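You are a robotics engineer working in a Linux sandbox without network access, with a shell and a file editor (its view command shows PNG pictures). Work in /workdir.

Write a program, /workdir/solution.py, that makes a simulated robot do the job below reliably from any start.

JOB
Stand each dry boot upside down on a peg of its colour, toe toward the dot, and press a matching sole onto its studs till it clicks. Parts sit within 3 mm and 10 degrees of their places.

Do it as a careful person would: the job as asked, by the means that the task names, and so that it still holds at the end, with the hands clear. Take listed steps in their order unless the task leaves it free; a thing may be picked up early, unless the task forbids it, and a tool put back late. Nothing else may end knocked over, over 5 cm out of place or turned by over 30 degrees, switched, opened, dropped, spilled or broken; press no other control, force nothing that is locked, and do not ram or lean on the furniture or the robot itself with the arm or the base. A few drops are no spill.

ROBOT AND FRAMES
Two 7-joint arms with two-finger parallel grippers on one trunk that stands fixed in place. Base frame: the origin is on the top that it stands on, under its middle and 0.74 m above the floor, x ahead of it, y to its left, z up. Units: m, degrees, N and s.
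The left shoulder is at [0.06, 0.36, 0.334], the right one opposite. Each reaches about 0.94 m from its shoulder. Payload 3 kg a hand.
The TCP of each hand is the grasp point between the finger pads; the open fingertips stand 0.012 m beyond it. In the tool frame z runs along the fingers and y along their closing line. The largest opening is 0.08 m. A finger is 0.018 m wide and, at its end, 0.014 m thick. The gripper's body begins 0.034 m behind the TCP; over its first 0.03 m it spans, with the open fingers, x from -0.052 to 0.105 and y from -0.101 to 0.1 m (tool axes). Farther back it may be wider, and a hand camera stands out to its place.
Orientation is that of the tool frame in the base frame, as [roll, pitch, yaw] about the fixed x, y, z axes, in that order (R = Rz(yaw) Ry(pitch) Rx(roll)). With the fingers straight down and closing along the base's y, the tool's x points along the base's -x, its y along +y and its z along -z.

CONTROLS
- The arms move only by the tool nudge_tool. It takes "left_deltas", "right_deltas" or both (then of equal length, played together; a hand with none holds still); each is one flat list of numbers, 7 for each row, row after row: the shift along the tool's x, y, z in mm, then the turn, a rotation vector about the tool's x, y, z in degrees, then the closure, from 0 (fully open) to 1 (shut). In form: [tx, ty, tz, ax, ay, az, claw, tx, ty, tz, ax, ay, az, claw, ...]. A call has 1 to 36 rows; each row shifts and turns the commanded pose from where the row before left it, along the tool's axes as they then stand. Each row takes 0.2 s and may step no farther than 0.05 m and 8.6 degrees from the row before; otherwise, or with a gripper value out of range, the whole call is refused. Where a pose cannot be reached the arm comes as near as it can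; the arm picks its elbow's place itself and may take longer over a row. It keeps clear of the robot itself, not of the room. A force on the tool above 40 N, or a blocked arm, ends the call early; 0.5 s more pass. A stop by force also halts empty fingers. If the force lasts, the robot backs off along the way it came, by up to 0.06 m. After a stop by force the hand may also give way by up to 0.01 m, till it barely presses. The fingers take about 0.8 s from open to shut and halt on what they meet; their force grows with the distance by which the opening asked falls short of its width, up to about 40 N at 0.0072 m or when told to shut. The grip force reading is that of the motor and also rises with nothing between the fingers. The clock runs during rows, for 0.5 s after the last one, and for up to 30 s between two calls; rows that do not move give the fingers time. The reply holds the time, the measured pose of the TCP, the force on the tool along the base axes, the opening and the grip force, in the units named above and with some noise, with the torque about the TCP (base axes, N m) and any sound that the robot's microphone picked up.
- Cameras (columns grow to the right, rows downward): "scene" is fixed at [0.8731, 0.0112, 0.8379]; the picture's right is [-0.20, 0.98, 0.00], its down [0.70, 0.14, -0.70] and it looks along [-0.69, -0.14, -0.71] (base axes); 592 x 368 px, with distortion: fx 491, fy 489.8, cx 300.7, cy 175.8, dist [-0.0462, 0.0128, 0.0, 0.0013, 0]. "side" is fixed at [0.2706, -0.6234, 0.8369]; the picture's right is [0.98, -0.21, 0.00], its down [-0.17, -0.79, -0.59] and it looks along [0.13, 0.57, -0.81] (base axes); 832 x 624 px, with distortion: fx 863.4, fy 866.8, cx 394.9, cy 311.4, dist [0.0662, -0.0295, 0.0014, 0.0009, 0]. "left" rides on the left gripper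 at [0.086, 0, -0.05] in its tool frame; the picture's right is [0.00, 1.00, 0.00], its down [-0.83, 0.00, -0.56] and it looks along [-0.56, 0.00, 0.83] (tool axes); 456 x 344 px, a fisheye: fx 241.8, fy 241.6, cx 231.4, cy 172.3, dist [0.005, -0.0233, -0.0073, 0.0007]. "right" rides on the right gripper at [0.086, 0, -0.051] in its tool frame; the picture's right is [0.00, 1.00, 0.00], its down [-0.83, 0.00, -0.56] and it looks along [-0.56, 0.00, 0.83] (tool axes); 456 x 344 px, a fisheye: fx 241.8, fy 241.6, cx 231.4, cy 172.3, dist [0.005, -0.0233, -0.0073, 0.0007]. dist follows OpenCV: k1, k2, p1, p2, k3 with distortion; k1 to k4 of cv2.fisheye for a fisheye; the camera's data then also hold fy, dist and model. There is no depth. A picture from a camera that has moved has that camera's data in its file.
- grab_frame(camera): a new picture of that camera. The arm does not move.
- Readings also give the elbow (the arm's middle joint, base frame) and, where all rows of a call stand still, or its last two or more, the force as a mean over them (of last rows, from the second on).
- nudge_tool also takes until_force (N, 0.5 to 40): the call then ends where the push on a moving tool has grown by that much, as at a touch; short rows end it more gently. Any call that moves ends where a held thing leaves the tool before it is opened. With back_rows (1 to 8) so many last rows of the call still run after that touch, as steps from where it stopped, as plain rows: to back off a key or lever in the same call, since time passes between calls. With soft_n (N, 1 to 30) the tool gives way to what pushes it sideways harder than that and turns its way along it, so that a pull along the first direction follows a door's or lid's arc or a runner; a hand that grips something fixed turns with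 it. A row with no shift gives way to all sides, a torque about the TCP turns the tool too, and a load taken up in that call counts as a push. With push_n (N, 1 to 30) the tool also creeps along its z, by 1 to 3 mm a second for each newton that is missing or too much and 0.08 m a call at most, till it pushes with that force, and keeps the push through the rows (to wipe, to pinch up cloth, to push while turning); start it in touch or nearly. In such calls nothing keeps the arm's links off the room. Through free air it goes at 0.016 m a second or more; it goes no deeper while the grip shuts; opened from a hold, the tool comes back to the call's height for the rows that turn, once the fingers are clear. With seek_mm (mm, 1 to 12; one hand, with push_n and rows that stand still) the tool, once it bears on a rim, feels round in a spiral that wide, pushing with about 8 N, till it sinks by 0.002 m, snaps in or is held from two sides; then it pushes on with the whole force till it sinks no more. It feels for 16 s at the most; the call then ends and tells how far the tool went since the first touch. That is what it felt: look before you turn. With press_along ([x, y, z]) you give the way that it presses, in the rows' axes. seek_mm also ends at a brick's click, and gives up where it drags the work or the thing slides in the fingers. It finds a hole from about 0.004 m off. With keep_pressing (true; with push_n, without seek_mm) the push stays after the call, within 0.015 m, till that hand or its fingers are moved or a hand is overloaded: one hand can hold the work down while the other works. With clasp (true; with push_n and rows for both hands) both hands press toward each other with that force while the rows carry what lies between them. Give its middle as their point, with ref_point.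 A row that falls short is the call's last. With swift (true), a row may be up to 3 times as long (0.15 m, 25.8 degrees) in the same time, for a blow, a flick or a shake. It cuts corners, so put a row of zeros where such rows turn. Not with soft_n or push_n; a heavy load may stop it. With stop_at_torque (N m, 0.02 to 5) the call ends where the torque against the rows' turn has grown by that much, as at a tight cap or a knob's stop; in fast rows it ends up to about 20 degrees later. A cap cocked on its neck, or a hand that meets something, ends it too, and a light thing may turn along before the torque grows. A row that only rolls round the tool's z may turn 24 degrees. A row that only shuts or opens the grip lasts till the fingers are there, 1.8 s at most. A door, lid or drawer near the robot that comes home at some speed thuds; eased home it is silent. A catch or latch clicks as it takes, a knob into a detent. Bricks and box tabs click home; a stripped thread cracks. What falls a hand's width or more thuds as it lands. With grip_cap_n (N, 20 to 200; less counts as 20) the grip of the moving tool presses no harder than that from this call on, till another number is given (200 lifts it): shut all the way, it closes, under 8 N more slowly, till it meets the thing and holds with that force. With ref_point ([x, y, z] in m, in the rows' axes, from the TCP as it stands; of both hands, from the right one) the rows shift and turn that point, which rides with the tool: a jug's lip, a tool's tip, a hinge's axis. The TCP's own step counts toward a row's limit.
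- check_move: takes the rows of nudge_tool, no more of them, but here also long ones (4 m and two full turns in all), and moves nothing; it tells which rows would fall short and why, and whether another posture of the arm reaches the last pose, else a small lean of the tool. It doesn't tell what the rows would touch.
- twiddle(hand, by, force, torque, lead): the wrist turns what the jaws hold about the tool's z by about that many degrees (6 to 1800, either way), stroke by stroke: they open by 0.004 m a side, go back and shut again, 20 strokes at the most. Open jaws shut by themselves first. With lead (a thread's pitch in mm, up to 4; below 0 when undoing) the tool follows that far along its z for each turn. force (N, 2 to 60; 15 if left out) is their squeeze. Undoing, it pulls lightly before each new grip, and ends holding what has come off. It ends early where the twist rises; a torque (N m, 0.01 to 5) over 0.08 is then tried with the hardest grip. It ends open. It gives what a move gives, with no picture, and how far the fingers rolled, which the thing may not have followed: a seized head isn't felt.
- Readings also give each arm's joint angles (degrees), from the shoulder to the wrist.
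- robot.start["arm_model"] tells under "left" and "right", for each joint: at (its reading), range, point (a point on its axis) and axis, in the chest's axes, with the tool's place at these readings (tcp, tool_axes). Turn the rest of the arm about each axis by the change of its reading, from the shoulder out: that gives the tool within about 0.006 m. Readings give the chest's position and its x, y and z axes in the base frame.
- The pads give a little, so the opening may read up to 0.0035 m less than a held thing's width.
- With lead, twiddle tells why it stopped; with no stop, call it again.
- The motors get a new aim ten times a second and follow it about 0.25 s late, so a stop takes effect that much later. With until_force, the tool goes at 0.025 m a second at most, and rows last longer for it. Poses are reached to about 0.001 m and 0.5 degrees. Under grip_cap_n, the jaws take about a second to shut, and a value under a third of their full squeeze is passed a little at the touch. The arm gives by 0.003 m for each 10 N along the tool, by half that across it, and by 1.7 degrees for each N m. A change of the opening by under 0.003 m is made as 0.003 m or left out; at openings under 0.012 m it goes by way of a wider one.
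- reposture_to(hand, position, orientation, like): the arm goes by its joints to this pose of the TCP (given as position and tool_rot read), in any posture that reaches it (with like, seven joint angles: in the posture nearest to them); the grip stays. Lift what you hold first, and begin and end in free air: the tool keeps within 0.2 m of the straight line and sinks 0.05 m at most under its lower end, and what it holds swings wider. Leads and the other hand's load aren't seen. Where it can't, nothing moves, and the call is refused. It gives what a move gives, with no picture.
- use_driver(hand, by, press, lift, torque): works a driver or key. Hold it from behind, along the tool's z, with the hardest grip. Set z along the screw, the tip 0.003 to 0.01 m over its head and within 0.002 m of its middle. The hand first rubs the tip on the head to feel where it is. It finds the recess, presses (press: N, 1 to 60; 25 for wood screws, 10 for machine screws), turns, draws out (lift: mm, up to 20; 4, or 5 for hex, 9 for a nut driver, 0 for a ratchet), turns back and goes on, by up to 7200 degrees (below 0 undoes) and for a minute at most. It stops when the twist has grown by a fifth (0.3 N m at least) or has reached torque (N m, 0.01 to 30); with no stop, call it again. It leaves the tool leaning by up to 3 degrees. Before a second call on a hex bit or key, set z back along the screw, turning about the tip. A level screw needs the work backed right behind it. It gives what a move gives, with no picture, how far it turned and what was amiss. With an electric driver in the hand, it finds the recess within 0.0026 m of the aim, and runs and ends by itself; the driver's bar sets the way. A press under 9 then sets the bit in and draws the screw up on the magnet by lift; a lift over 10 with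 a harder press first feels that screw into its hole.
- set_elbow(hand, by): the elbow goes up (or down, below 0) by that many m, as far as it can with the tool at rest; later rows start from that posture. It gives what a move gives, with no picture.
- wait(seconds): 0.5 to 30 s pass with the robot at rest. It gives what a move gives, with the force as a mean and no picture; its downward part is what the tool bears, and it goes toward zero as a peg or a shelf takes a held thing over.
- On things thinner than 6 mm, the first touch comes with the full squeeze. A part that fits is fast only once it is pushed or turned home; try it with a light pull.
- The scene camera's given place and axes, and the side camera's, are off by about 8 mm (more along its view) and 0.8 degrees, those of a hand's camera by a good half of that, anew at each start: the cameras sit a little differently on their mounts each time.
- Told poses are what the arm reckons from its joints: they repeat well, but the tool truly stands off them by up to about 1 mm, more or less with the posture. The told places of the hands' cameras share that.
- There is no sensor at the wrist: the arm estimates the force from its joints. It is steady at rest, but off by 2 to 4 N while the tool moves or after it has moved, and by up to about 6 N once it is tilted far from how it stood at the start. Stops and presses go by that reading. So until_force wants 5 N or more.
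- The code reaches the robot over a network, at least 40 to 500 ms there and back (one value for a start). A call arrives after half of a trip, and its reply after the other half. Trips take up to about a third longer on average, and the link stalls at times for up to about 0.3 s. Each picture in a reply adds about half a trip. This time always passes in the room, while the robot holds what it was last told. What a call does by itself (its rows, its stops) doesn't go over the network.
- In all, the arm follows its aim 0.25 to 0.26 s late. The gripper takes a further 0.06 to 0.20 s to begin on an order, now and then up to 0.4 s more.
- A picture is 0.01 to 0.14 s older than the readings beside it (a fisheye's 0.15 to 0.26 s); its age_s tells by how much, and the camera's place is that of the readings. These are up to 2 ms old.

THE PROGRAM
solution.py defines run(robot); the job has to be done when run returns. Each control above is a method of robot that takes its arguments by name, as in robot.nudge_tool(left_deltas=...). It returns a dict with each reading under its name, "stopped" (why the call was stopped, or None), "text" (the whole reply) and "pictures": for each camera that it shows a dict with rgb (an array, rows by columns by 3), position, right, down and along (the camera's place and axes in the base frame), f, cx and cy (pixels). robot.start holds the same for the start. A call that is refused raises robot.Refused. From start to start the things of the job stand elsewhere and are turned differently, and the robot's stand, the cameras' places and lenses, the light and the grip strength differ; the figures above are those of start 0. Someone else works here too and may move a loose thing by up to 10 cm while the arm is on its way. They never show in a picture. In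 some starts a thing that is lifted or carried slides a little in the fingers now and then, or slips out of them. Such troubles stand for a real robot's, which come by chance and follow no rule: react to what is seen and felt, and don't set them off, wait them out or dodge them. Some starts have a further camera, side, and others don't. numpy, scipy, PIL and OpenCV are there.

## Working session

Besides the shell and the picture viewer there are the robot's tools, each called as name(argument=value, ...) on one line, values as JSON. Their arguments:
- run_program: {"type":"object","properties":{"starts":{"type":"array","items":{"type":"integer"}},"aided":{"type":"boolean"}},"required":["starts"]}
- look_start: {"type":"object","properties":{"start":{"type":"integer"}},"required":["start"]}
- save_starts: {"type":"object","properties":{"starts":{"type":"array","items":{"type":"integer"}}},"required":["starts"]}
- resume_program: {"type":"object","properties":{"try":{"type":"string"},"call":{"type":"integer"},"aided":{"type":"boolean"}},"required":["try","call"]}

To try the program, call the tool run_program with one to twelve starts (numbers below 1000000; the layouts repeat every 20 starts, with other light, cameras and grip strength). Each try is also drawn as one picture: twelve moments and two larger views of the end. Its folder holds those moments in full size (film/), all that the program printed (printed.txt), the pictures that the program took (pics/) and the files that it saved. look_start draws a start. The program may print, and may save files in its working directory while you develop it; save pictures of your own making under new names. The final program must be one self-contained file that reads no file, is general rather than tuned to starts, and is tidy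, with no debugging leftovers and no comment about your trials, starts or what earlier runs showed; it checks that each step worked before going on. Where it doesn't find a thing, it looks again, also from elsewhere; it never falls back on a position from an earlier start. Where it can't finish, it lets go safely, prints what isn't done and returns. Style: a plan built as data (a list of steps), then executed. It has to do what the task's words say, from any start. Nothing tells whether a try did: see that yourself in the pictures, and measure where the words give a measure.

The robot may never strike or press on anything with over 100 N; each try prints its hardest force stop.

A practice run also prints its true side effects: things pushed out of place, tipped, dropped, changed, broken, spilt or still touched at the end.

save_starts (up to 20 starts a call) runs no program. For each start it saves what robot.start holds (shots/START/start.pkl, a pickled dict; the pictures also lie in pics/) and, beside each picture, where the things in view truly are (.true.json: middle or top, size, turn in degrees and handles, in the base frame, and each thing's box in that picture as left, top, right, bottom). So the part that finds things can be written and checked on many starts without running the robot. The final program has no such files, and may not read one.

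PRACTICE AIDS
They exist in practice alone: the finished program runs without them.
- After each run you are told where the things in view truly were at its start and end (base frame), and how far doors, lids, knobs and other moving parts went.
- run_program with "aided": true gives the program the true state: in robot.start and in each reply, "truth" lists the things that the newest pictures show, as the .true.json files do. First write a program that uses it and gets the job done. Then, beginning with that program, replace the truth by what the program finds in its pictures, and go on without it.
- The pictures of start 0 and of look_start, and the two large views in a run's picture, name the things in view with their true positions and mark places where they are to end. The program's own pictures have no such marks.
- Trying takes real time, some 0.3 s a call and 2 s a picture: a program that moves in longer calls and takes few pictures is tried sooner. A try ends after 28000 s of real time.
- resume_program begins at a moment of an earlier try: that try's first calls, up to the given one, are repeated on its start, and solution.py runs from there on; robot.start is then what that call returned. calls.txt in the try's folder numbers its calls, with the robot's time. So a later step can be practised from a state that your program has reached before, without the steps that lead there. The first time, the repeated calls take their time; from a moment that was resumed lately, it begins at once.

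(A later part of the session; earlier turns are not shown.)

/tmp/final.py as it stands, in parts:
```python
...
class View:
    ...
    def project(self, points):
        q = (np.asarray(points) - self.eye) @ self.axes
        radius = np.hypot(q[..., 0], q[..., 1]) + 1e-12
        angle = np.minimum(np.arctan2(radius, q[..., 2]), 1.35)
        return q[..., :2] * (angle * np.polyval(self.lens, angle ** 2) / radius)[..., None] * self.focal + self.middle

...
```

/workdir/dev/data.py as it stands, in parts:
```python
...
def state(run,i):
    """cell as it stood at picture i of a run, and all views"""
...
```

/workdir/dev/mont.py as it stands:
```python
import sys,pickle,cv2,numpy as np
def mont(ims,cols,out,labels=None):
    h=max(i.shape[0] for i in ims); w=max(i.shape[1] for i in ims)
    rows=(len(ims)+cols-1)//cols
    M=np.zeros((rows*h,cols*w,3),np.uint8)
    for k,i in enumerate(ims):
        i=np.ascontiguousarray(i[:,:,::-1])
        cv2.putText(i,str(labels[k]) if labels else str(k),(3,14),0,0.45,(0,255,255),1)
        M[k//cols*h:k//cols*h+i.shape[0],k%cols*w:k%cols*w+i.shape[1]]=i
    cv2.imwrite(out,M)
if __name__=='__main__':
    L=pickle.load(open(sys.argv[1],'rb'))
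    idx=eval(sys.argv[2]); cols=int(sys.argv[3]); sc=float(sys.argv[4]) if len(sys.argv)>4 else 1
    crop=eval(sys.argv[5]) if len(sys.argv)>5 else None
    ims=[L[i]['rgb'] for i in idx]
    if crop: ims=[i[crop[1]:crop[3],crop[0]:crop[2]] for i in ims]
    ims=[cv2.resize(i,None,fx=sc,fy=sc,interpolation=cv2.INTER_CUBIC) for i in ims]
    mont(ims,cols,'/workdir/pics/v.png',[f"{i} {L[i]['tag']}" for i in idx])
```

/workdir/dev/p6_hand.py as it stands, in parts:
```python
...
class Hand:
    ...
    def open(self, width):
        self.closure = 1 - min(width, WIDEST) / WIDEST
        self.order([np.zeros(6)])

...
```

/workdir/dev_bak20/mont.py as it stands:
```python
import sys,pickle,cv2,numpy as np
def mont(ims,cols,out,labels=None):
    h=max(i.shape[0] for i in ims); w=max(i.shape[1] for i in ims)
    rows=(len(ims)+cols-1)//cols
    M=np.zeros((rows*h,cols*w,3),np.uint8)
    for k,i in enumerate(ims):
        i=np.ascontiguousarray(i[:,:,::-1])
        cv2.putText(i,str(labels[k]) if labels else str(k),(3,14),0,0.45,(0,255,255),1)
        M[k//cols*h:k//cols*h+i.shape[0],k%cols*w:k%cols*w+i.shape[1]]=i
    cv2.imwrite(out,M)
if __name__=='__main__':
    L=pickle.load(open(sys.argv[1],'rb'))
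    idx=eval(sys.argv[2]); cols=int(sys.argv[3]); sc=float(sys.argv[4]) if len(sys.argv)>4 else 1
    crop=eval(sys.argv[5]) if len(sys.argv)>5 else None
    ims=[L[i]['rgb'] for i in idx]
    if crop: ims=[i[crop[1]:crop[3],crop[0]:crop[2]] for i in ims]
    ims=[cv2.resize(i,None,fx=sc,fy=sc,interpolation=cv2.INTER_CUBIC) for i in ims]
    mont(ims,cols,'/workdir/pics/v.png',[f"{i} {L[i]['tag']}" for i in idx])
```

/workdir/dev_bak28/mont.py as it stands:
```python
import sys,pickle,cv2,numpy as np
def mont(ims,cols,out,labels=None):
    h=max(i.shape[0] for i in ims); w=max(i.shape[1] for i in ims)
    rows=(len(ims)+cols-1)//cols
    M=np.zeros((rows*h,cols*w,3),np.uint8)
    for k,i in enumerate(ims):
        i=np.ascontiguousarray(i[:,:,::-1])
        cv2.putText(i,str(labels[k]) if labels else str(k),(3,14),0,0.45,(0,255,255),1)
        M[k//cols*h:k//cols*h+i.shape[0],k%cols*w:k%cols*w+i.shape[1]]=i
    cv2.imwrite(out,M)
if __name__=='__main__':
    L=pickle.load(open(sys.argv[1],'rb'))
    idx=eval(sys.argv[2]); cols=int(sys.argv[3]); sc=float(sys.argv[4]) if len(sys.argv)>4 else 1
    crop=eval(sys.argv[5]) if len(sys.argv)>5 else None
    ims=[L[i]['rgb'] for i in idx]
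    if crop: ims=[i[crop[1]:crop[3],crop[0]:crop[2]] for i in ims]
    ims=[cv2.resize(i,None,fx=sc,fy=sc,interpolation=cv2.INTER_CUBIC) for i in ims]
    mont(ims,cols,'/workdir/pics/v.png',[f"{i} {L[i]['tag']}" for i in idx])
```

run_program(starts=[342,344,345,346,348,349,351,354,357,358,361,372], aided=true)

```text
start 342: the program ran to its end; ended at 1475 s after 874 calls; force stops 0; side effects: none; picture: runs/043_start342/film.png
truly, at the start (base frame, m): dry blue boot middle [0.222, -0.204, 0.02], turned 17.0 degrees; dry blue boot middle [0.316, 0.138, 0.02], turned -120.0 degrees; dry pink boot middle [0.318, -0.136, 0.018], turned 66.0 degrees; dry pink boot middle [0.228, 0.203, 0.018], turned 107.0 degrees; large black sole middle [0.404, 0.117, 0.006], turned -130.0 degrees; large black sole middle [0.384, 0.028, 0.011], turned 132.0 degrees; small brown sole middle [0.115, 0.124, 0.006], turned -96.0 degrees; small brown sole middle [0.426, -0.187, 0.006], turned 85.0 degrees; small work board middle [0.275, 0.0, 0.005], turned 90.0 degrees; peg block middle [0.227, 0.0, 0.04], turned 90.0 degrees
truly, at the end (base frame, m): dry blue boot middle [0.223, -0.066, 0.072], turned 90.0 degrees; dry blue boot middle [0.223, -0.022, 0.072], turned 89.0 degrees; dry pink boot middle [0.221, 0.022, 0.068], turned 90.0 degrees; dry pink boot middle [0.221, 0.066, 0.068], turned 90.0 degrees; large black sole middle [0.224, -0.023, 0.095], turned 90.0 degrees; large black sole middle [0.224, -0.067, 0.095], turned 90.0 degrees; small brown sole middle [0.222, 0.021, 0.086], turned 90.0 degrees; small brown sole middle [0.223, 0.066, 0.086], turned 89.0 degrees

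start 344: the program ran to its end; ended at 1263 s after 822 calls; force stops 0; side effects: none; picture: runs/043_start344/film.png
truly, at the start (base frame, m): dry blue boot middle [0.222, -0.154, 0.02], turned 17.0 degrees; dry blue boot middle [0.316, 0.188, 0.02], turned -120.0 degrees; dry pink boot middle [0.318, -0.086, 0.018], turned 66.0 degrees; dry pink boot middle [0.228, 0.253, 0.018], turned 106.0 degrees; large black sole middle [0.345, 0.107, 0.015], turned 29.0 degrees; large black sole middle [0.414, -0.212, 0.006], turned -37.0 degrees; small brown sole middle [0.371, 0.007, 0.015], turned 8.0 degrees; small brown sole middle [0.276, -0.243, 0.006], turned 132.0 degrees
truly, at the end (base frame, m): dry blue boot middle [0.223, -0.015, 0.072], turned 95.0 degrees; dry blue boot middle [0.223, 0.029, 0.072], turned 91.0 degrees; dry pink boot middle [0.221, 0.073, 0.068], turned 91.0 degrees; dry pink boot middle [0.221, 0.117, 0.068], turned 91.0 degrees; large black sole middle [0.224, -0.015, 0.095], turned 95.0 degrees; large black sole middle [0.225, 0.029, 0.095], turned 90.0 degrees; small brown sole middle [0.223, 0.073, 0.086], turned 91.0 degrees; small brown sole middle [0.223, 0.117, 0.086], turned 90.0 degrees

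start 345: the program ran to its end; ended at 1322 s after 762 calls; force stops 0; side effects: none; picture: runs/043_start345/film.png
truly, at the start (base frame, m): dry blue boot middle [0.322, -0.204, 0.02], turned 17.0 degrees; dry blue boot middle [0.416, 0.138, 0.02], turned -120.0 degrees; dry pink boot middle [0.418, -0.136, 0.018], turned 66.0 degrees; dry pink boot middle [0.328, 0.203, 0.018], turned 107.0 degrees; large black sole middle [0.431, 0.278, 0.006], turned -159.0 degrees; large black sole middle [0.42, -0.017, 0.015], turned 76.0 degrees; small brown sole middle [0.516, 0.139, 0.006], turned 162.0 degrees; small brown sole middle [0.485, -0.057, 0.011], turned 40.0 degrees; small work board middle [0.375, 0.0, 0.005], turned 90.0 degrees; peg block middle [0.327, 0.0, 0.04], turned 90.0 degrees
truly, at the end (base frame, m): dry blue boot middle [0.323, -0.022, 0.072], turned 89.0 degrees; dry blue boot middle [0.323, -0.067, 0.072], turned 89.0 degrees; dry pink boot middle [0.32, 0.066, 0.068], turned 90.0 degrees; dry pink boot middle [0.321, 0.022, 0.068], turned 91.0 degrees; large black sole middle [0.325, -0.067, 0.095], turned 90.0 degrees; large black sole middle [0.325, -0.023, 0.095], turned 90.0 degrees; small brown sole middle [0.321, 0.066, 0.087], turned 90.0 degrees; small brown sole middle [0.323, 0.022, 0.086], turned 90.0 degrees; clay doughnut middle [0.21, -0.58, 0.009], turned -90.0 degrees

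start 346: the program ran to its end; ended at 991 s after 669 calls; force stops 0; side effects: none; picture: runs/043_start346/film.png
truly, at the start (base frame, m): dry blue boot middle [0.322, -0.154, 0.02], turned 17.0 degrees; dry blue boot middle [0.416, 0.188, 0.02], turned -120.0 degrees; dry pink boot middle [0.418, -0.086, 0.018], turned 66.0 degrees; dry pink boot middle [0.328, 0.253, 0.018], turned 106.0 degrees; large black sole middle [0.33, 0.344, 0.006], turned 127.0 degrees; large black sole middle [0.204, -0.063, 0.006], turned -122.0 degrees; small brown sole middle [0.389, 0.404, 0.006], turned -31.0 degrees; small brown sole middle [0.413, 0.027, 0.015], turned 130.0 degrees; small work board middle [0.375, 0.05, 0.005], turned 90.0 degrees; peg block middle [0.327, 0.05, 0.04], turned 90.0 degrees
truly, at the end (base frame, m): dry blue boot middle [0.323, -0.016, 0.072], turned 91.0 degrees; dry blue boot middle [0.323, 0.027, 0.072], turned 90.0 degrees; dry pink boot middle [0.322, 0.071, 0.068], turned 90.0 degrees; dry pink boot middle [0.322, 0.115, 0.068], turned 89.0 degrees; large black sole middle [0.325, 0.027, 0.095], turned 90.0 degrees; large black sole middle [0.325, -0.016, 0.095], turned 91.0 degrees; small brown sole middle [0.323, 0.115, 0.086], turned 90.0 degrees; small brown sole middle [0.323, 0.071, 0.086], turned 90.0 degrees; clay doughnut middle [0.21, -0.53, 0.009], turned -90.0 degrees; charm tin middle [0.2, -0.62, 0.01], turned 80.0 degrees

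start 348: the program ran to its end; ended at 1333 s after 835 calls; force stops 0; side effects: none; picture: runs/043_start348/film.png
truly, at the start (base frame, m): dry blue boot middle [0.272, -0.204, 0.02], turned 17.0 degrees; dry blue boot middle [0.366, 0.138, 0.02], turned -120.0 degrees; dry pink boot middle [0.368, -0.136, 0.018], turned 66.0 degrees; dry pink boot middle [0.278, 0.203, 0.018], turned 106.0 degrees; large black sole middle [0.171, 0.157, 0.006], turned -152.0 degrees; large black sole middle [0.46, -0.167, 0.006], turned -160.0 degrees; small brown sole middle [0.362, 0.299, 0.006], turned 36.0 degrees; small brown sole middle [0.457, -0.004, 0.006], turned 107.0 degrees; small work board middle [0.325, 0.0, 0.005], turned 90.0 degrees; peg block middle [0.277, 0.0, 0.04], turned 90.0 degrees
truly, at the end (base frame, m): dry blue boot middle [0.273, -0.022, 0.072], turned 90.0 degrees; dry blue boot middle [0.273, -0.066, 0.072], turned 91.0 degrees; dry pink boot middle [0.271, 0.022, 0.068], turned 91.0 degrees; dry pink boot middle [0.272, 0.066, 0.068], turned 90.0 degrees; large black sole middle [0.18, 0.027, 0.005], turned 121.0 degrees; large black sole middle [0.275, -0.021, 0.095], turned 90.0 degrees; small brown sole middle [0.274, 0.066, 0.088], turned 88.0 degrees; small brown sole middle [0.273, 0.022, 0.086], turned 91.0 degrees

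start 349: the program ran to its end; ended at 1783 s after 1097 calls; force stops 0; side effects: none; picture: runs/043_start349/film.png
truly, at the start (base frame, m): dry blue boot middle [0.272, -0.204, 0.02], turned 17.0 degrees; dry blue boot middle [0.366, 0.138, 0.02], turned -120.0 degrees; dry pink boot middle [0.368, -0.136, 0.018], turned 66.0 degrees; dry pink boot middle [0.278, 0.203, 0.018], turned 106.0 degrees; large black sole middle [0.355, 0.067, 0.015], turned -157.0 degrees; large black sole middle [0.163, -0.073, 0.006], turned -50.0 degrees; small brown sole middle [0.174, 0.156, 0.006], turned -139.0 degrees; small brown sole middle [0.374, -0.027, 0.015], turned -44.0 degrees; small work board middle [0.325, 0.0, 0.005], turned 90.0 degrees; peg block middle [0.277, 0.0, 0.04], turned 90.0 degrees
truly, at the end (base frame, m): dry blue boot middle [0.273, -0.022, 0.072], turned 85.0 degrees; dry blue boot middle [0.273, -0.066, 0.072], turned 90.0 degrees; dry pink boot middle [0.271, 0.022, 0.068], turned 89.0 degrees; dry pink boot middle [0.271, 0.066, 0.068], turned 89.0 degrees; large black sole middle [0.275, -0.066, 0.095], turned 90.0 degrees; large black sole middle [0.274, -0.022, 0.095], turned 85.0 degrees; small brown sole middle [0.273, 0.022, 0.086], turned 89.0 degrees; small brown sole middle [0.273, 0.046, 0.052], turned 107.0 degrees

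start 351: the program ran to its end; ended at 1323 s after 825 calls; force stops 0; side effects: none; picture: runs/043_start351/film.png
truly, at the start (base frame, m): dry blue boot middle [0.272, -0.154, 0.02], turned 17.0 degrees; dry blue boot middle [0.366, 0.188, 0.02], turned -120.0 degrees; dry pink boot middle [0.368, -0.086, 0.018], turned 66.0 degrees; dry pink boot middle [0.278, 0.253, 0.018], turned 107.0 degrees; large black sole middle [0.31, 0.369, 0.006], turned -99.0 degrees; large black sole middle [0.431, -0.189, 0.012], turned -150.0 degrees; small brown sole middle [0.236, 0.175, 0.015], turned 16.0 degrees; small brown sole middle [0.387, 0.007, 0.015], turned 21.0 degrees; small work board middle [0.325, 0.05, 0.005], turned 90.0 degrees; peg block middle [0.277, 0.05, 0.04], turned 90.0 degrees
truly, at the end (base frame, m): dry blue boot middle [0.272, 0.03, 0.072], turned 90.0 degrees; dry blue boot middle [0.272, -0.014, 0.072], turned 90.0 degrees; dry pink boot middle [0.271, 0.074, 0.068], turned 90.0 degrees; dry pink boot middle [0.271, 0.118, 0.068], turned 91.0 degrees; large black sole middle [0.274, 0.03, 0.095], turned 90.0 degrees; large black sole middle [0.273, -0.014, 0.095], turned 90.0 degrees; small brown sole middle [0.272, 0.074, 0.086], turned 90.0 degrees; small brown sole middle [0.273, 0.118, 0.086], turned 90.0 degrees; clay doughnut middle [0.16, -0.53, 0.009], turned -90.0 degrees

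start 354: the program ran to its end; ended at 1015 s after 655 calls; force stops 0; side effects: none; picture: runs/043_start354/film.png
truly, at the start (base frame, m): dry blue boot middle [0.222, -0.204, 0.02], turned 17.0 degrees; dry blue boot middle [0.316, 0.138, 0.02], turned -120.0 degrees; dry pink boot middle [0.318, -0.136, 0.018], turned 66.0 degrees; dry pink boot middle [0.228, 0.203, 0.018], turned 107.0 degrees; large black sole middle [0.397, 0.057, 0.006], turned -105.0 degrees; large black sole middle [0.381, -0.097, 0.012], turned -43.0 degrees; small brown sole middle [0.413, 0.125, 0.006], turned -170.0 degrees; small brown sole middle [0.112, -0.163, 0.006], turned 106.0 degrees; small work board middle [0.275, 0.0, 0.005], turned 90.0 degrees
truly, at the end (base frame, m): dry blue boot middle [0.222, -0.064, 0.072], turned 91.0 degrees; dry blue boot middle [0.222, -0.02, 0.072], turned 91.0 degrees; dry pink boot middle [0.219, 0.024, 0.068], turned 91.0 degrees; dry pink boot middle [0.219, 0.068, 0.068], turned 89.0 degrees; large black sole middle [0.224, -0.064, 0.095], turned 91.0 degrees; large black sole middle [0.223, -0.02, 0.095], turned 91.0 degrees; small brown sole middle [0.221, 0.024, 0.086], turned 91.0 degrees; small brown sole middle [0.22, 0.068, 0.086], turned 90.0 degrees

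start 357: the program ran to its end; ended at 1771 s after 948 calls; force stops 0; side effects: none; picture: runs/043_start357/film.png
truly, at the start (base frame, m): dry blue boot middle [0.222, -0.204, 0.02], turned 17.0 degrees; dry blue boot middle [0.316, 0.138, 0.02], turned -120.0 degrees; dry pink boot middle [0.318, -0.136, 0.018], turned 66.0 degrees; dry pink boot middle [0.228, 0.203, 0.018], turned 106.0 degrees; large black sole middle [0.405, 0.036, 0.006], turned 144.0 degrees; large black sole middle [0.324, -0.053, 0.015], turned -131.0 degrees; small brown sole middle [0.358, 0.247, 0.015], turned -163.0 degrees; small brown sole middle [0.12, -0.174, 0.006], turned 142.0 degrees; small work board middle [0.275, 0.0, 0.005], turned 90.0 degrees; peg block middle [0.227, 0.0, 0.04], turned 90.0 degrees
truly, at the end (base frame, m): dry blue boot middle [0.223, -0.067, 0.072], turned 90.0 degrees; dry blue boot middle [0.223, -0.022, 0.072], turned 89.0 degrees; dry pink boot middle [0.221, 0.022, 0.068], turned 90.0 degrees; dry pink boot middle [0.221, 0.066, 0.068], turned 92.0 degrees; large black sole middle [0.224, -0.022, 0.097], turned 90.0 degrees; large black sole middle [0.225, -0.067, 0.095], turned 91.0 degrees; small brown sole middle [0.223, 0.067, 0.086], turned 90.0 degrees; small brown sole middle [0.223, 0.021, 0.086], turned 90.0 degrees

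start 358: the program ran to its end; ended at 1088 s after 663 calls; force stops 0; side effects: none; picture: runs/043_start358/film.png
truly, at the start (base frame, m): dry blue boot middle [0.272, -0.304, 0.02], turned 17.0 degrees; dry blue boot middle [0.366, 0.038, 0.02], turned -120.0 degrees; dry pink boot middle [0.368, -0.236, 0.018], turned 66.0 degrees; dry pink boot middle [0.278, 0.103, 0.018], turned 106.0 degrees; large black sole middle [0.185, -0.134, 0.006], turned 44.0 degrees; large black sole middle [0.414, -0.162, 0.015], turned 180.0 degrees; small brown sole middle [0.454, 0.152, 0.006], turned 126.0 degrees; small brown sole middle [0.471, -0.281, 0.006], turned -72.0 degrees; small work board middle [0.325, -0.1, 0.005], turned 90.0 degrees; peg block middle [0.277, -0.1, 0.04], turned 90.0 degrees
truly, at the end (base frame, m): dry blue boot middle [0.271, -0.166, 0.072], turned 88.0 degrees; dry blue boot middle [0.272, -0.122, 0.072], turned 87.0 degrees; dry pink boot middle [0.273, -0.034, 0.068], turned 89.0 degrees; dry pink boot middle [0.272, -0.077, 0.068], turned 91.0 degrees; large black sole middle [0.273, -0.166, 0.095], turned 88.0 degrees; large black sole middle [0.274, -0.123, 0.095], turned 87.0 degrees; small brown sole middle [0.273, -0.076, 0.086], turned 92.0 degrees; small brown sole middle [0.275, -0.034, 0.086], turned 89.0 degrees

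start 361: the program ran to its end; ended at 1123 s after 763 calls; force stops 0; side effects: none; picture: runs/043_start361/film.png
truly, at the start (base frame, m): dry blue boot middle [0.322, -0.254, 0.02], turned 17.0 degrees; dry blue boot middle [0.416, 0.088, 0.02], turned -120.0 degrees; dry pink boot middle [0.418, -0.186, 0.018], turned 66.0 degrees; dry pink boot middle [0.328, 0.153, 0.018], turned 107.0 degrees; large black sole middle [0.416, -0.067, 0.015], turned 148.0 degrees; large black sole middle [0.266, -0.184, 0.012], turned 47.0 degrees; small brown sole middle [0.216, -0.063, 0.006], turned 69.0 degrees; small brown sole middle [0.199, -0.316, 0.006], turned -83.0 degrees; small work board middle [0.375, -0.05, 0.005], turned 90.0 degrees; peg block middle [0.327, -0.05, 0.04], turned 90.0 degrees
truly, at the end (base frame, m): dry blue boot middle [0.323, -0.072, 0.072], turned 91.0 degrees; dry blue boot middle [0.323, -0.117, 0.072], turned 89.0 degrees; dry pink boot middle [0.321, -0.028, 0.068], turned 90.0 degrees; dry pink boot middle [0.321, 0.015, 0.068], turned 89.0 degrees; large black sole middle [0.325, -0.071, 0.095], turned 90.0 degrees; large black sole middle [0.325, -0.117, 0.095], turned 89.0 degrees; small brown sole middle [0.323, -0.028, 0.086], turned 90.0 degrees; small brown sole middle [0.323, 0.015, 0.086], turned 89.0 degrees; clay doughnut middle [0.21, -0.63, 0.009], turned -90.0 degrees

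start 372: the program ran to its end; ended at 1194 s after 767 calls; force stops 0; side effects: none; picture: runs/043_start372/film.png
truly, at the start (base frame, m): dry blue boot middle [0.272, -0.204, 0.02], turned 17.0 degrees; dry blue boot middle [0.366, 0.138, 0.02], turned -120.0 degrees; dry pink boot middle [0.368, -0.136, 0.018], turned 66.0 degrees; dry pink boot middle [0.278, 0.203, 0.018], turned 107.0 degrees; large black sole middle [0.433, -0.044, 0.012], turned -82.0 degrees; large black sole middle [0.419, 0.041, 0.015], turned 72.0 degrees; small brown sole middle [0.458, 0.229, 0.006], turned -149.0 degrees; small brown sole middle [0.147, -0.214, 0.006], turned 26.0 degrees; small work board middle [0.325, 0.0, 0.005], turned 90.0 degrees
truly, at the end (base frame, m): dry blue boot middle [0.273, -0.067, 0.072], turned 89.0 degrees; dry blue boot middle [0.273, -0.023, 0.072], turned 90.0 degrees; dry pink boot middle [0.271, 0.021, 0.068], turned 89.0 degrees; dry pink boot middle [0.271, 0.065, 0.068], turned 90.0 degrees; large black sole middle [0.275, -0.068, 0.095], turned 90.0 degrees; large black sole middle [0.275, -0.023, 0.095], turned 90.0 degrees; small brown sole middle [0.273, 0.065, 0.088], turned 90.0 degrees; small brown sole middle [0.273, 0.021, 0.086], turned 90.0 degrees
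```

```bash
cd /workdir; for r in runs/043_*; do echo == $r; grep -v "^  *[0-9]" $r/trace.txt | grep -v "changed by as much\|@refused\|^times" | cut -c1-170 | uniq -c | head -24; done
```

```text
== runs/043_start342
      1 SABOTAGE {('boot', 3): 'drop boot high', ('boot', 4): 'turn boot', ('sole', 1): 'drop sole low'}
      1 SAB drop boot high 1
      1 stand blue boot 1 on its peg: (made to drop)
      1 SAB turn boot 1
      1 stand blue boot 1 on its peg: the blue boot does not stand on its peg
      1 SAB drop sole low 2
      1 press a sole onto pink boot 1: (made to drop)
      5 press a sole onto pink boot 2: neither hand gets at the brown sole
      5 check the work: not in place: pink boot
      1 all done
== runs/043_start344
      1    @ 152.8 call 92 reposture_to stopped (left hand): the held thing left the tool; the commanded pose is now the measured one None
      1 stand pink boot 1 on its peg: the pink boot slipped out of the left hand
      1 SABOTAGE {('boot', 3): 'wrong peg', ('boot', 4): 'drop boot high', ('sole', 1): 'turn both', ('sole', 4): 'drop sole high'}
      1 stand pink boot 2 on its peg: the pink boot does not lie as it did
      1 SAB wrong peg 1
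      1 SAB drop boot high 0
      1 stand blue boot 2 on its peg: (made to drop)
      1 SAB turn both 2
      1 SAB drop sole high 1
      1 press a sole onto blue boot 2: (made to drop)
      2 press a sole onto blue boot 2: the right hand met something on its way
      1 all done
== runs/043_start345
      1 SABOTAGE {('boot', 1): 'drop boot high', ('boot', 2): 'turn boot', ('sole', 2): 'turn both', ('sole', 4): 'drop sole low'}
      1 SAB drop boot high 3
      1 stand pink boot 1 on its peg: (made to drop)
      1 SAB turn boot 3
      1 stand pink boot 1 on its peg: the pink boot does not stand on its peg
      1 SAB turn both 2
      1 SAB drop sole low 1
      1 press a sole onto blue boot 2: (made to drop)
      1 press a sole onto blue boot 2: neither hand gets at the black sole
      1 all done
== runs/043_start346
      1 SABOTAGE {('boot', 3): 'drop boot low', ('sole', 1): 'turn both', ('sole', 3): 'drop sole low'}
      1 stand pink boot 2 on its peg: the pink boot does not lie as it did
      1 SAB drop boot low 1
      1 stand blue boot 1 on its peg: (made to drop)
      1 stand blue boot 2 on its peg: a blue boot has dropped onto a peg of its colour
      1 SAB turn both 2
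      1 SAB drop sole low 1
      1 press a sole onto blue boot 1: (made to drop)
      1 all done
== runs/043_start348
      1 SABOTAGE {('boot', 3): 'drop boot high', ('boot', 4): 'wrong peg', ('sole', 3): 'drop sole low', ('sole', 2): 'drop sole high'}
      1 SAB drop boot high 1
      1 stand blue boot 1 on its peg: (made to drop)
      1 SAB wrong peg 1
      1 SAB drop sole high 3
      1 press a sole onto pink boot 2: (made to drop)
      4 press a sole onto pink boot 2: neither hand gets at the brown sole
      1 SAB drop sole low 1
      1 press a sole onto blue boot 1: (made to drop)
      5 press a sole onto blue boot 2: neither hand gets at the black sole
      5 check the work: not in place: pink boot
      5 press a sole onto pink boot 2: neither hand gets at the brown sole
      5 press a sole onto blue boot 2: neither hand gets at the black sole
      5 check the work: not in place: pink boot
      1 not done: press a sole onto pink boot 2; press a sole onto blue boot 2; check the work
== runs/043_start349
      1 SABOTAGE {('boot', 3): 'drop boot low', ('boot', 1): 'turn boot', ('sole', 1): 'drop sole high', ('sole', 2): 'drop sole low'}
      1 SAB turn boot 2
      1 stand pink boot 1 on its peg: the pink boot does not stand on its peg
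      1 SAB drop boot low 1
      1 stand blue boot 1 on its peg: (made to drop)
      1 stand blue boot 2 on its peg: no loose blue boot was found
      1 SAB drop sole high 3
      1 press a sole onto pink boot 1: (made to drop)
      1 SAB drop sole low 3
      1 press a sole onto pink boot 1: (made to drop)
      1 press a sole onto pink boot 2: no loose brown sole was found
      1 check the work: not in place: pink boot
      1 press a sole onto pink boot 2: no loose brown sole was found
      1 not done: press a sole onto pink boot 2
== runs/043_start351
      1 SABOTAGE {('boot', 4): 'drop boot high', ('boot', 3): 'turn boot', ('sole', 2): 'drop sole high', ('sole', 1): 'boot turned unseen'}
      1 a view was left out: no clear way for the right arm
      1 SAB turn boot 0
      1 stand blue boot 1 on its peg: the blue boot does not stand on its peg
      1 SAB drop boot high 1
      1 stand blue boot 2 on its peg: (made to drop)
      1 SAB boot turned unseen 2
      1 SAB drop sole high 3
      1 press a sole onto pink boot 2: (made to drop)
      2 press a sole onto pink boot 2: neither hand gets at the brown sole
      1 all done
== runs/043_start354
      1 SABOTAGE {('boot', 4): 'wrong peg', ('boot', 2): 'drop boot high', ('sole', 2): 'turn both'}
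      1 SAB drop boot high 3
      1 stand pink boot 2 on its peg: (made to drop)
      1 SAB wrong peg 1
      1 SAB turn both 3
      1 check the work: not in place: brown sole
      1 all done
== runs/043_start357
      1 SABOTAGE {('boot', 1): 'turn boot', ('sole', 3): 'drop sole high'}
      1 SAB turn boot 2
      1 stand pink boot 1 on its peg: the pink boot does not stand on its peg
      1 SAB drop sole high 1
      1 press a sole onto blue boot 1: (made to drop)
      1 press a sole onto blue boot 1: the blue boot is not where it was
      1 press a sole onto blue boot 2: no loose blue boot was found
      1 stand blue boot 2 on its peg: no loose blue boot was found
      1 press a sole onto blue boot 2: no loose blue boot was found
      1 not done: stand blue boot 2 on its peg; press a sole onto blue boot 2
== runs/043_start358
      1    @ 163.3 call 90 reposture_to stopped (right hand): the held thing left the tool; the commanded pose is now the measured one thud
      1 stand pink boot 1 on its peg: the pink boot slipped out of the right hand
      1 SABOTAGE {('boot', 2): 'turn boot', ('boot', 1): 'drop boot low', ('sole', 3): 'turn both', ('sole', 1): 'boot turned unseen'}
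      1 SAB drop boot low 3
      1 stand pink boot 1 on its peg: (made to drop)
      1 stand pink boot 1 on its peg: a pink boot has dropped onto a peg of its colour
      1 SAB turn boot 2
      1 stand pink boot 2 on its peg: the pink boot does not stand on its peg
      1 SAB boot turned unseen 3
      1 SAB turn both 1
      1 check the work: not in place: black sole
      1 all done
== runs/043_start361
      1 SABOTAGE {('boot', 2): 'drop boot low', ('sole', 4): 'turn both'}
      1 SAB drop boot low 3
      1 stand pink boot 2 on its peg: (made to drop)
      1 stand blue boot 1 on its peg: the blue boot has slid in the left hand
      1 SAB turn both 0
      1 check the work: not in place: black sole
      1 all done
== runs/043_start372
      1 SABOTAGE {('boot', 4): 'wrong peg', ('boot', 3): 'drop boot low', ('sole', 2): 'drop sole low'}
      1 SAB drop boot low 1
      1 stand blue boot 1 on its peg: (made to drop)
      1 SAB wrong peg 0
      1 stand blue boot 2 on its peg: a blue boot has dropped onto a peg of its colour
      1 SAB drop sole low 3
      1 press a sole onto pink boot 2: (made to drop)
      4 press a sole onto pink boot 2: neither hand gets at the brown sole
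      5 check the work: not in place: pink boot
      5 press a sole onto pink boot 2: neither hand gets at the brown sole
      5 check the work: not in place: pink boot
      1 not done: press a sole onto pink boot 2; check the work
```

```bash
cd /workdir; sed -n '/SAB drop sole high/,$p' runs/043_start357/trace.txt | cut -c1-150 | head -40; echo; sed -n '/SAB drop sole low/,$p' runs/043_start348/trace.txt | cut -c1-150 | head -30; cat dev/t53.py
```

```text
SAB drop sole high 1
  1019 122 hold right black sole 0.9 [ 0.33  0.03  0.13  0.12  0.34 -0.06]
press a sole onto blue boot 1: (made to drop)
  1039 124 not at black sole [ 0.222 -0.022  0.043] []
  1058 126 plan black sole 0.87 [ 0.325 -0.053  0.013] [0. 0. 1.] ('right', 266, 0, (False, 1))
  1070 127 pick 1 0.75 0.74 0.26 [0.6  0.87 0.37 0.   0.   0.41]
  1070 127 turned 0.57
  1082 128 hold right black sole 0.91 [ 0.07  0.   -0.02  0.1   0.22  0.28]
  1092 130 hold right black sole 0.62 [ 0.13  0.02 -0.2   0.23 -0.68  0.2 ]
  1092 130 marks [0.18 0.   0.52 0.88 0.   0.   0.14 0.29] [-0.063  0.442  0.245] -0.2
  1092 130 in place blue boot 0.18 [ 1.1 -0.1  1.3 -0.3 -2.7 -0.5]
press a sole onto blue boot 1: the blue boot is not where it was
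  1161 141 block again [0.92 0.95 0.92 0.93 0.33 0.46 0.42 0.37] [227.1  -0.   34.4]
  1161 141 in place brown sole 0.79 [ 1.2 -0.7 -0.5 -0.5  1.2  0.4]
  1161 141 in place brown sole 0.82 [ 1.4  0.7 -0.3 -2.2  1.  -0.4]
  1161 141 in place blue boot 0.26 [ 1.2 -0.5  0.2 -0.5 -2.6  1.1]
  1161 141 in place blue boot 0.69 [ 1.9  0.9  0.2  1.1 -4.  -0.3]
  1186 141 put down black sole [ 0.33  -0.07   0.023] [-0.565 -0.388 -0.033]
  1197 143 not at black sole [ 0.224 -0.021  0.096] []
  1210 145 plan black sole 0.89 [ 0.33  -0.071  0.013] [0. 0. 1.] ('left', 262, 0, (False, 0))
  1227 147 pick 2 0.75 0.91 0.53 [ 0.37 -0.38  0.55  0.    0.    0.78]
  1227 147 turned 0.55
  1238 148 hold left black sole 0.92 [-0.06  0.17 -0.06  0.03 -0.54 -0.13]
  1245 150 hold left black sole 0.94 [-0.03  0.14 -0.01  0.05 -0.52 -0.32]
  1245 150 marks [0.   0.62 0.38 0.   0.04 0.41 0.34 0.34] [-0.47  -0.231 -0.257] 0.8
  1245 150 in place blue boot 0.57 [ 2.1  0.4  0.5  1.3 -4.4  0.4]
  1245 150 studs [-4.3  0. ] [17.3  0. ]
  1254 150 touch [-0.085 -0.895  0.11 ] [-0.5, 0.7, 7.2]
  1257 150 push 19 True [ 0.7 -0.9 -2.1] [1.2, 2.8, 13.0]
  1267 152 marks [0.   0.61 0.59 0.   0.   0.27 0.38 0.34] [-0.282 -0.096 -0.331] 1.0
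  1267 152 in place black sole 0.72 [ 1.  -0.6  0.   1.7  2.6 -0.2]
press a sole onto blue boot 2: no loose blue boot was found
  1441 179 marks [0.9  0.98 0.86 0.87 0.24 0.48 0.3  0.31] [0.447 0.046 0.401] 0.6
  1441 179 in place brown sole 0.81 [ 1.2 -0.6 -0.5  1.1  0.9  0.1]
  1441 179 in place brown sole 0.83 [ 1.4  0.7 -0.2 -1.4  1.5 -0.1]
  1441 179 in place black sole 0.9 [ 1.8 -1.  -0.3  1.9  3.   0.8]
stand blue boot 2 on its peg: no loose blue boot was found
press a sole onto blue boot 2: no loose blue boot was found
  1765 230 marks [0.92 0.98 0.85 0.83 0.2  0.48 0.29 0.2 ] [-0.078 -0.097 -0.133] 0.6
  1765 230 in place brown sole 0.8 [ 1.1 -0.5 -0.7  0.6  1.2  0.5]

SAB drop sole low 1
  850 125 hold right black sole 0.96 [-0.28 -0.03  0.02 -0.05  0.07  0.02]
press a sole onto blue boot 1: (made to drop)
  870 127 not at black sole [ 0.272 -0.022  0.044] []
  887 129 plan black sole 0.93 [ 0.461 -0.168  0.004] [0. 0. 1.] ('right', 265, 0, (False, 1))
  896 131 pick 2 0.85 0.96 0.82 [-0.2  0.4  1.4  0.   0.  -0.4]
  896 131 turned 0.56
  903 132 hold right black sole 0.97 [ 0.04  0.02  0.24 -0.07 -0.39 -0.09]
  911 134 hold right black sole 0.92 [ 0.23 -0.02  0.14 -0.16 -0.47 -0.21]
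  911 134 marks [0.3  0.   0.43 0.68 0.05 0.   0.18 0.3 ] [-0.243  0.142  0.294] 0.1
  911 134 in place blue boot 0.54 [ 1.9  0.6  0.7  0.8 -3.9  0.2]
  911 134 studs [-3.6 -0.2] [17.8 -0.1]
  923 134 touch [0.932 0.68  0.233] [-0.4, -0.9, 6.7]
  926 134 push 19 True [ 1.3  1.  -1.9] [0.5, -2.9, 13.6]
  935 136 marks [0.21 0.   0.46 0.59 0.   0.   0.2  0.34] [-0.14  -0.305  0.402] 0.4
  935 136 in place black sole 0.75 [ 1.7  0.4 -0.5  0.6  2.4 -0.9]
  947 138 plan black sole 0.93 [0.18  0.028 0.006] [-0.103  0.016 -0.995] None
  947 138 bring out None None
press a sole onto blue boot 2: neither hand gets at the black sole
  961 140 plan black sole 0.94 [0.18  0.028 0.006] [-0.092 -0.031 -0.995] None
  961 140 bring out None None
press a sole onto blue boot 2: neither hand gets at the black sole
  972 142 plan black sole 0.93 [0.18  0.028 0.006] [-0.1   -0.03  -0.994] None
  972 142 bring out None None
press a sole onto blue boot 2: neither hand gets at the black sole
  986 144 plan black sole 0.93 [0.18  0.028 0.006] [-0.096 -0.017 -0.995] None
  986 144 bring out None None
press a sole onto blue boot 2: neither hand gets at the black sole
  998 146 plan black sole 0.95 [0.18  0.028 0.006] [-0.087 -0.027 -0.996] None
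  998 146 bring out None None
import sys,glob,json,numpy as np,cv2,os
run,a,b=sys.argv[1],int(sys.argv[2]),int(sys.argv[3])
fs=sorted([(int(os.path.basename(f).split('_')[0]),f) for f in glob.glob(f'/workdir/runs/{run}/pics/*.png')])
ims=[]
for n,f in fs:
    if a<=n<=b:
        im=cv2.resize(cv2.imread(f),(304,229),interpolation=cv2.INTER_AREA); j=json.load(open(f[:-3]+'json'))
        cv2.putText(im,f"{n} {f.split('_')[-1][0]} {np.round(j['position'],2).tolist()}",(2,222),0,0.45,(0,255,255),1,cv2.LINE_AA); ims.append(im)
while len(ims)%6: ims.append(0*ims[0])
cv2.imwrite('/tmp/a.png',np.vstack([np.hstack(ims[i:i+6]) for i in range(0,len(ims),6)])); print(len(ims))
```

```bash
cd /workdir; cat dev/p4_fit.py
```

```text
# ---------------------------------------------------------------- the parts' shapes


def boot_distance(points, shape):
    """Distance (m) to a boot: x toward the toe, z from the underside up the shaft's axis."""
    heel, toe, heel_long, toe_long, heel_wide, toe_wide, heel_high, toe_high, heel_z, toe_z, \
        ankle_long, rim_long, ankle_wide, rim_wide, height, blend = shape
    x, y, z = np.moveaxis(points * 1000, -1, 0)
    s = np.clip((x - heel) / (toe - heel), 0, 1)
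    long, wide = heel_long + s * (toe_long - heel_long), heel_wide + s * (toe_wide - heel_wide)
    high = heel_high + s * (toe_high - heel_high)
    a, b, c = (x - heel - s * (toe - heel)) / long, y / wide, (z - heel_z - s * (toe_z - heel_z)) / high
    norm = np.sqrt(a * a + b * b + c * c) + 1e-9
    foot = (norm - 1) * norm / np.sqrt((a / long) ** 2 + (b / wide) ** 2 + (c / high) ** 2 + 1e-12)
    s = np.clip(2 * z / height - 1, 0, 1)
    long, wide = ankle_long + s * (rim_long - ankle_long), ankle_wide + s * (rim_wide - ankle_wide)
    norm = np.hypot(x / long, y / wide) + 1e-9
    shaft = np.maximum((norm - 1) * norm / (np.hypot(x / long ** 2, y / wide ** 2) + 1e-9), 0.2 * height - z)
    body = np.minimum(foot, shaft) - np.maximum(blend - np.abs(foot - shaft), 0) ** 2 / (4 * blend)
    return np.maximum(body, np.abs(z - height / 2) - height / 2) / 1000


def sole_distance(points, shape):
    """Distance (m) to a sole: x toward the toe, z from the middle of its holed side to the tread."""
    length, heel_radius, toe_radius, thick, block_back, block_front, block_wide, height = shape
    x, y, z = np.moveaxis(points * 1000, -1, 0)
    heel, toe = heel_radius - length / 2, length / 2 - toe_radius
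    s = np.clip((x - heel) / (toe - heel), 0, 1)
    rim = np.hypot(x - heel - s * (toe - heel), y) - heel_radius - s * (toe_radius - heel_radius)
    slab = np.maximum(rim, np.abs(z - thick / 2) - thick / 2)
    block = np.maximum(np.maximum(x - block_front, block_back - x), np.abs(y) - block_wide)
    return np.minimum(slab, np.maximum(block, np.maximum(z - height, 2 - z))) / 1000


def graze(distance, middle, eyes, rays):
    """For each ray in a part's frame: how near it comes to the surface, and where."""
    depth = np.sum((middle - eyes) * rays, 1)
    for span, count in ((0.026, 19), (0.003, 9), (0.0007, 5)):
        depths = depth[:, None] + np.linspace(-span, span, count)
        near = distance(eyes[:, None] + depths[..., None] * rays[:, None])
        depth = depths[np.arange(len(depth)), near.argmin(1)]
    return near.min(1), eyes + depth[:, None] * rays


class Kind:
    """A sort of part: its colour, its shape, and the x of its two studs or holes."""

    def __init__(self, colour, distance, shape, width, joints):
        self.colour, self.width, self.joints = colour, width, np.array(joints)
        self.distance = functools.partial(distance, shape=shape)
        self.is_boot = distance is boot_distance
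        self.name = colour + (" boot" if self.is_boot else " sole")
        grid = np.mgrid[-24:32:0.8, -14:14:0.8, -1:42:0.8].reshape(3, -1).T / 1000
        depth = self.distance(grid)
        self.middle = grid[depth < 0].mean(0)
        self.filling = np.random.default_rng(0).permutation(grid[(depth < -0.0005) & (depth > -0.002)])[:70]
        skin = grid[np.abs(depth) < 0.0006]
        skin = skin - self.distance(skin)[:, None] * self.normals(skin)
        radius = width / 2
        if self.is_boot:
            self.height, toe = shape[14] / 1000, (shape[1] + shape[3]) / 1000
            pieces = skin[:, 2] < 0.65 * width, skin[:, 0] < radius
            self.balls = np.vstack([balls(0.006 * Z, (self.height - 0.007) * Z, radius, 4),
                                    balls([radius / 2, 0, 0.006], [toe - radius, 0, 0.006], radius, 2)])
            self.rests = turn(X, 90), turn(X, -90), turn(X, 180), turn(Y, -90)
        else:
            self.height, self.length = shape[7] / 1000, shape[0] / 1000
            end = self.length / 2 - 0.007
            pieces = skin[:, 2] < shape[3] / 1000 + 0.0001, skin[:, 0] < shape[5] / 1000
            self.balls = np.vstack([balls([-end, y, 0.0055], [end, y, 0.0055], 0.0055, 5)
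                                    for y in (radius - 0.0055, 0.0055 - radius)])
            self.rests = np.eye(3), turn(X, 180) @ turn(Y, -6), turn(X, 90), turn(X, -90)
        ways = unit(np.random.default_rng(0).normal(size=(3, 400)).T)
        self.hulls = [skin[piece][np.unique((skin[piece] @ ways.T).argmax(0))] for piece in pieces]

    def normals(self, points):
        nudge = 2e-4 * np.eye(3)
        return unit(self.distance(points[:, None] + nudge) - self.distance(points[:, None] - nudge))

    def lowest(self, pose):
        return carry(pose, np.vstack(self.hulls))[:, 2].min()

    def silhouette(self, pose, view):
        mask = np.zeros(view.light.shape, np.uint8)
        for hull in self.hulls:
            corners = np.round(16 * view.project(carry(pose, hull))).astype(np.int32)
            cv2.fillConvexPoly(mask, cv2.convexHull(corners), 1, shift=4)
        return mask


BLUE = Kind("blue", boot_distance, (-0.6, 17.6, 13.2, 11.6, 11.5, 11.5, 11.3, 11.2, 6.5, 5.4,
                                    10.9, 12.4, 11.0, 11.2, 39.7, 3.1), 0.022, (-0.0033, 0.0182))
PINK = Kind("pink", boot_distance, (0.0, 14.8, 11.3, 9.7, 9.5, 9.3, 9.5, 9.5, 4.9, 4.4,
                                    9.0, 10.3, 9.0, 9.5, 30.5, 3.8), 0.018, (-0.0027, 0.0151))
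BLACK = Kind("black", sole_distance, (44.0, 11.5, 12.15, 7.1, -19.0, -8.0, 9.0, 10.4), 0.024, (-0.0117, 0.0097))
BROWN = Kind("brown", sole_distance, (36.6, 9.55, 10.1, 7.1, -15.7, -6.7, 7.4, 10.4), 0.020, (-0.0097, 0.0081))
KINDS = BLUE, PINK, BLACK, BROWN
BOOT_FOR = {"blue": BLUE, "pink": PINK}
SOLE_FOR = {"blue": BLACK, "pink": BROWN}


def edge_rays(kind, pose, view, reach):
    """The rays of the edges found near the outline that the part has at a pose, and how many were sought."""
    mask = kind.silhouette(pose, view)
    inner = (mask * view.free) > 0
    if inner.sum() < 30:
        return np.zeros((0, 3)), 0
    line = max(cv2.findContours(mask, cv2.RETR_EXTERNAL, cv2.CHAIN_APPROX_NONE)[0], key=len)[:, 0]
    line = gaussian_filter1d(line.astype(float), 1.5, axis=0, mode="wrap")
    outward = unit(np.roll(line, -2, 0) - np.roll(line, 2, 0))[:, ::-1] * [-1, 1]
    every = 1 + len(line) // 130
    line, outward = line[::every], outward[::every]
    likeness = view.outline_likeness(kind.colour, np.percentile(view.light[inner], 60))
    pixels, seen = view.edges(likeness, line, outward, max(2, round(reach / view.pixel_size(pose[:3, 3]))))
    sought = sample(view.free, [line + 3 * outward, line - 3 * outward]).min(0) > 0
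    return view.rays(pixels[seen]), sought.sum()


def best_of(fits):
    return max(fits, key=lambda option: option[1])


def rather(unlikely, likely):
    """Of two fits, the likely one unless the other is clearly better."""
    return unlikely if unlikely[1] > likely[1] + 0.1 else likely


FIT_ROUNDS = (0.0025, (0.0015, 0.001, 0.0007)), (0.0015, (0.0007, 0.0005, 0.0005))


def fit(kind, prior, spread, views, reach=0.004, play=1e-6):
    """The pose whose outline lies on the edges, and how well (0 to 1).

    spread is the prior's, in mm and degrees along and about the part's axes. Blur makes a part seem a little
    fatter or thinner, and each view may be off its place by some play (m); both are fitted along."""
    sizes = np.r_[np.array(spread[:3]) / 1000, np.radians(spread[3:]), 0.0002, [play] * 3 * len(views)]
    pose, fatter, offsets = prior, 0.0, np.zeros((len(views), 3))
    for reach, scales in ((reach, (reach, reach / 2, 0.0015)), *FIT_ROUNDS):
        found = [edge_rays(kind, shifted(pose, offset), view, reach) for view, offset in zip(views, offsets)]
        if sum(len(rays) for rays, _ in found) < 12:
            return pose, 0.0
        rays, sought = np.vstack([rays for rays, _ in found]), sum(count for _, count in found)
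        source = np.repeat(np.eye(len(views)), [len(rays) for rays, _ in found], axis=0)
        for scale in scales:
            eyes = source @ ([view.eye for view in views] - offsets)
            miss, points = graze(kind.distance, kind.middle, carry(inverse(pose), eyes), rays @ pose[:3, :3])
            miss, normals = miss - fatter, kind.normals(points)
            by_view = (source[:, :, None] * (normals @ pose[:3, :3].T)[:, None]).reshape(len(miss), -1)
            slope = -np.c_[normals, np.cross(points, normals), np.ones(len(miss)), by_view]
            weight = 1 / (1 + (miss / scale) ** 2) ** 2 / 0.0007 ** 2
            off_prior = np.r_[untwist(inverse(prior) @ pose), fatter, offsets.ravel()]
            pull = slope.T @ (weight * miss) + off_prior / sizes ** 2
            step = -np.linalg.solve(slope.T @ (weight[:, None] * slope) + np.diag(1 / sizes ** 2), pull)
            pose, fatter, offsets = pose @ twist(step[:6]), fatter + step[6], offsets + step[7:].reshape(-1, 3)
    grain = 0.0002 + 0.001 * np.linalg.norm(eyes - pose[:3, 3], axis=1)
    return pose, np.sum(1 / (1 + (miss / grain) ** 2)) / max(sought, len(miss))
```

```bash
cd /workdir; cat > dev/t64.py <<'EOF'
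import sys
exec(open('/workdir/dev/data.py').read())
ims=[]
for arg in sys.argv[1:]:
    run,a,b=arg.split(':'); cell,V=state(run,int(a))
    for v in V[int(a):int(b)]:
        c=v.project(cell.room.block[:3,3]+0.04*Z)
        im=cv2.getRectSubPix(v.rgb,(220,220),tuple(map(float,np.clip(c,110,[346,234]))))
        ims.append(cv2.resize(im,None,fx=1.6,fy=1.6,interpolation=cv2.INTER_CUBIC))
while len(ims)%4: ims.append(0*ims[0])
cv2.imwrite('/tmp/a.png',np.vstack([np.hstack(ims[i:i+4]) for i in range(0,len(ims),4)])[...,::-1])
EOF
python3 dev/t64.py 043_start357:122:124 043_start357:141:143 043_start357:128:130 043_start348:125:127 043_start348:136:138 043_start349:-12:-10
```

```text
[ WARN:0@12.057] global loadsave.cpp:1063 imwrite_ Unsupported depth image for selected encoder is fallbacked to CV_8U.
```

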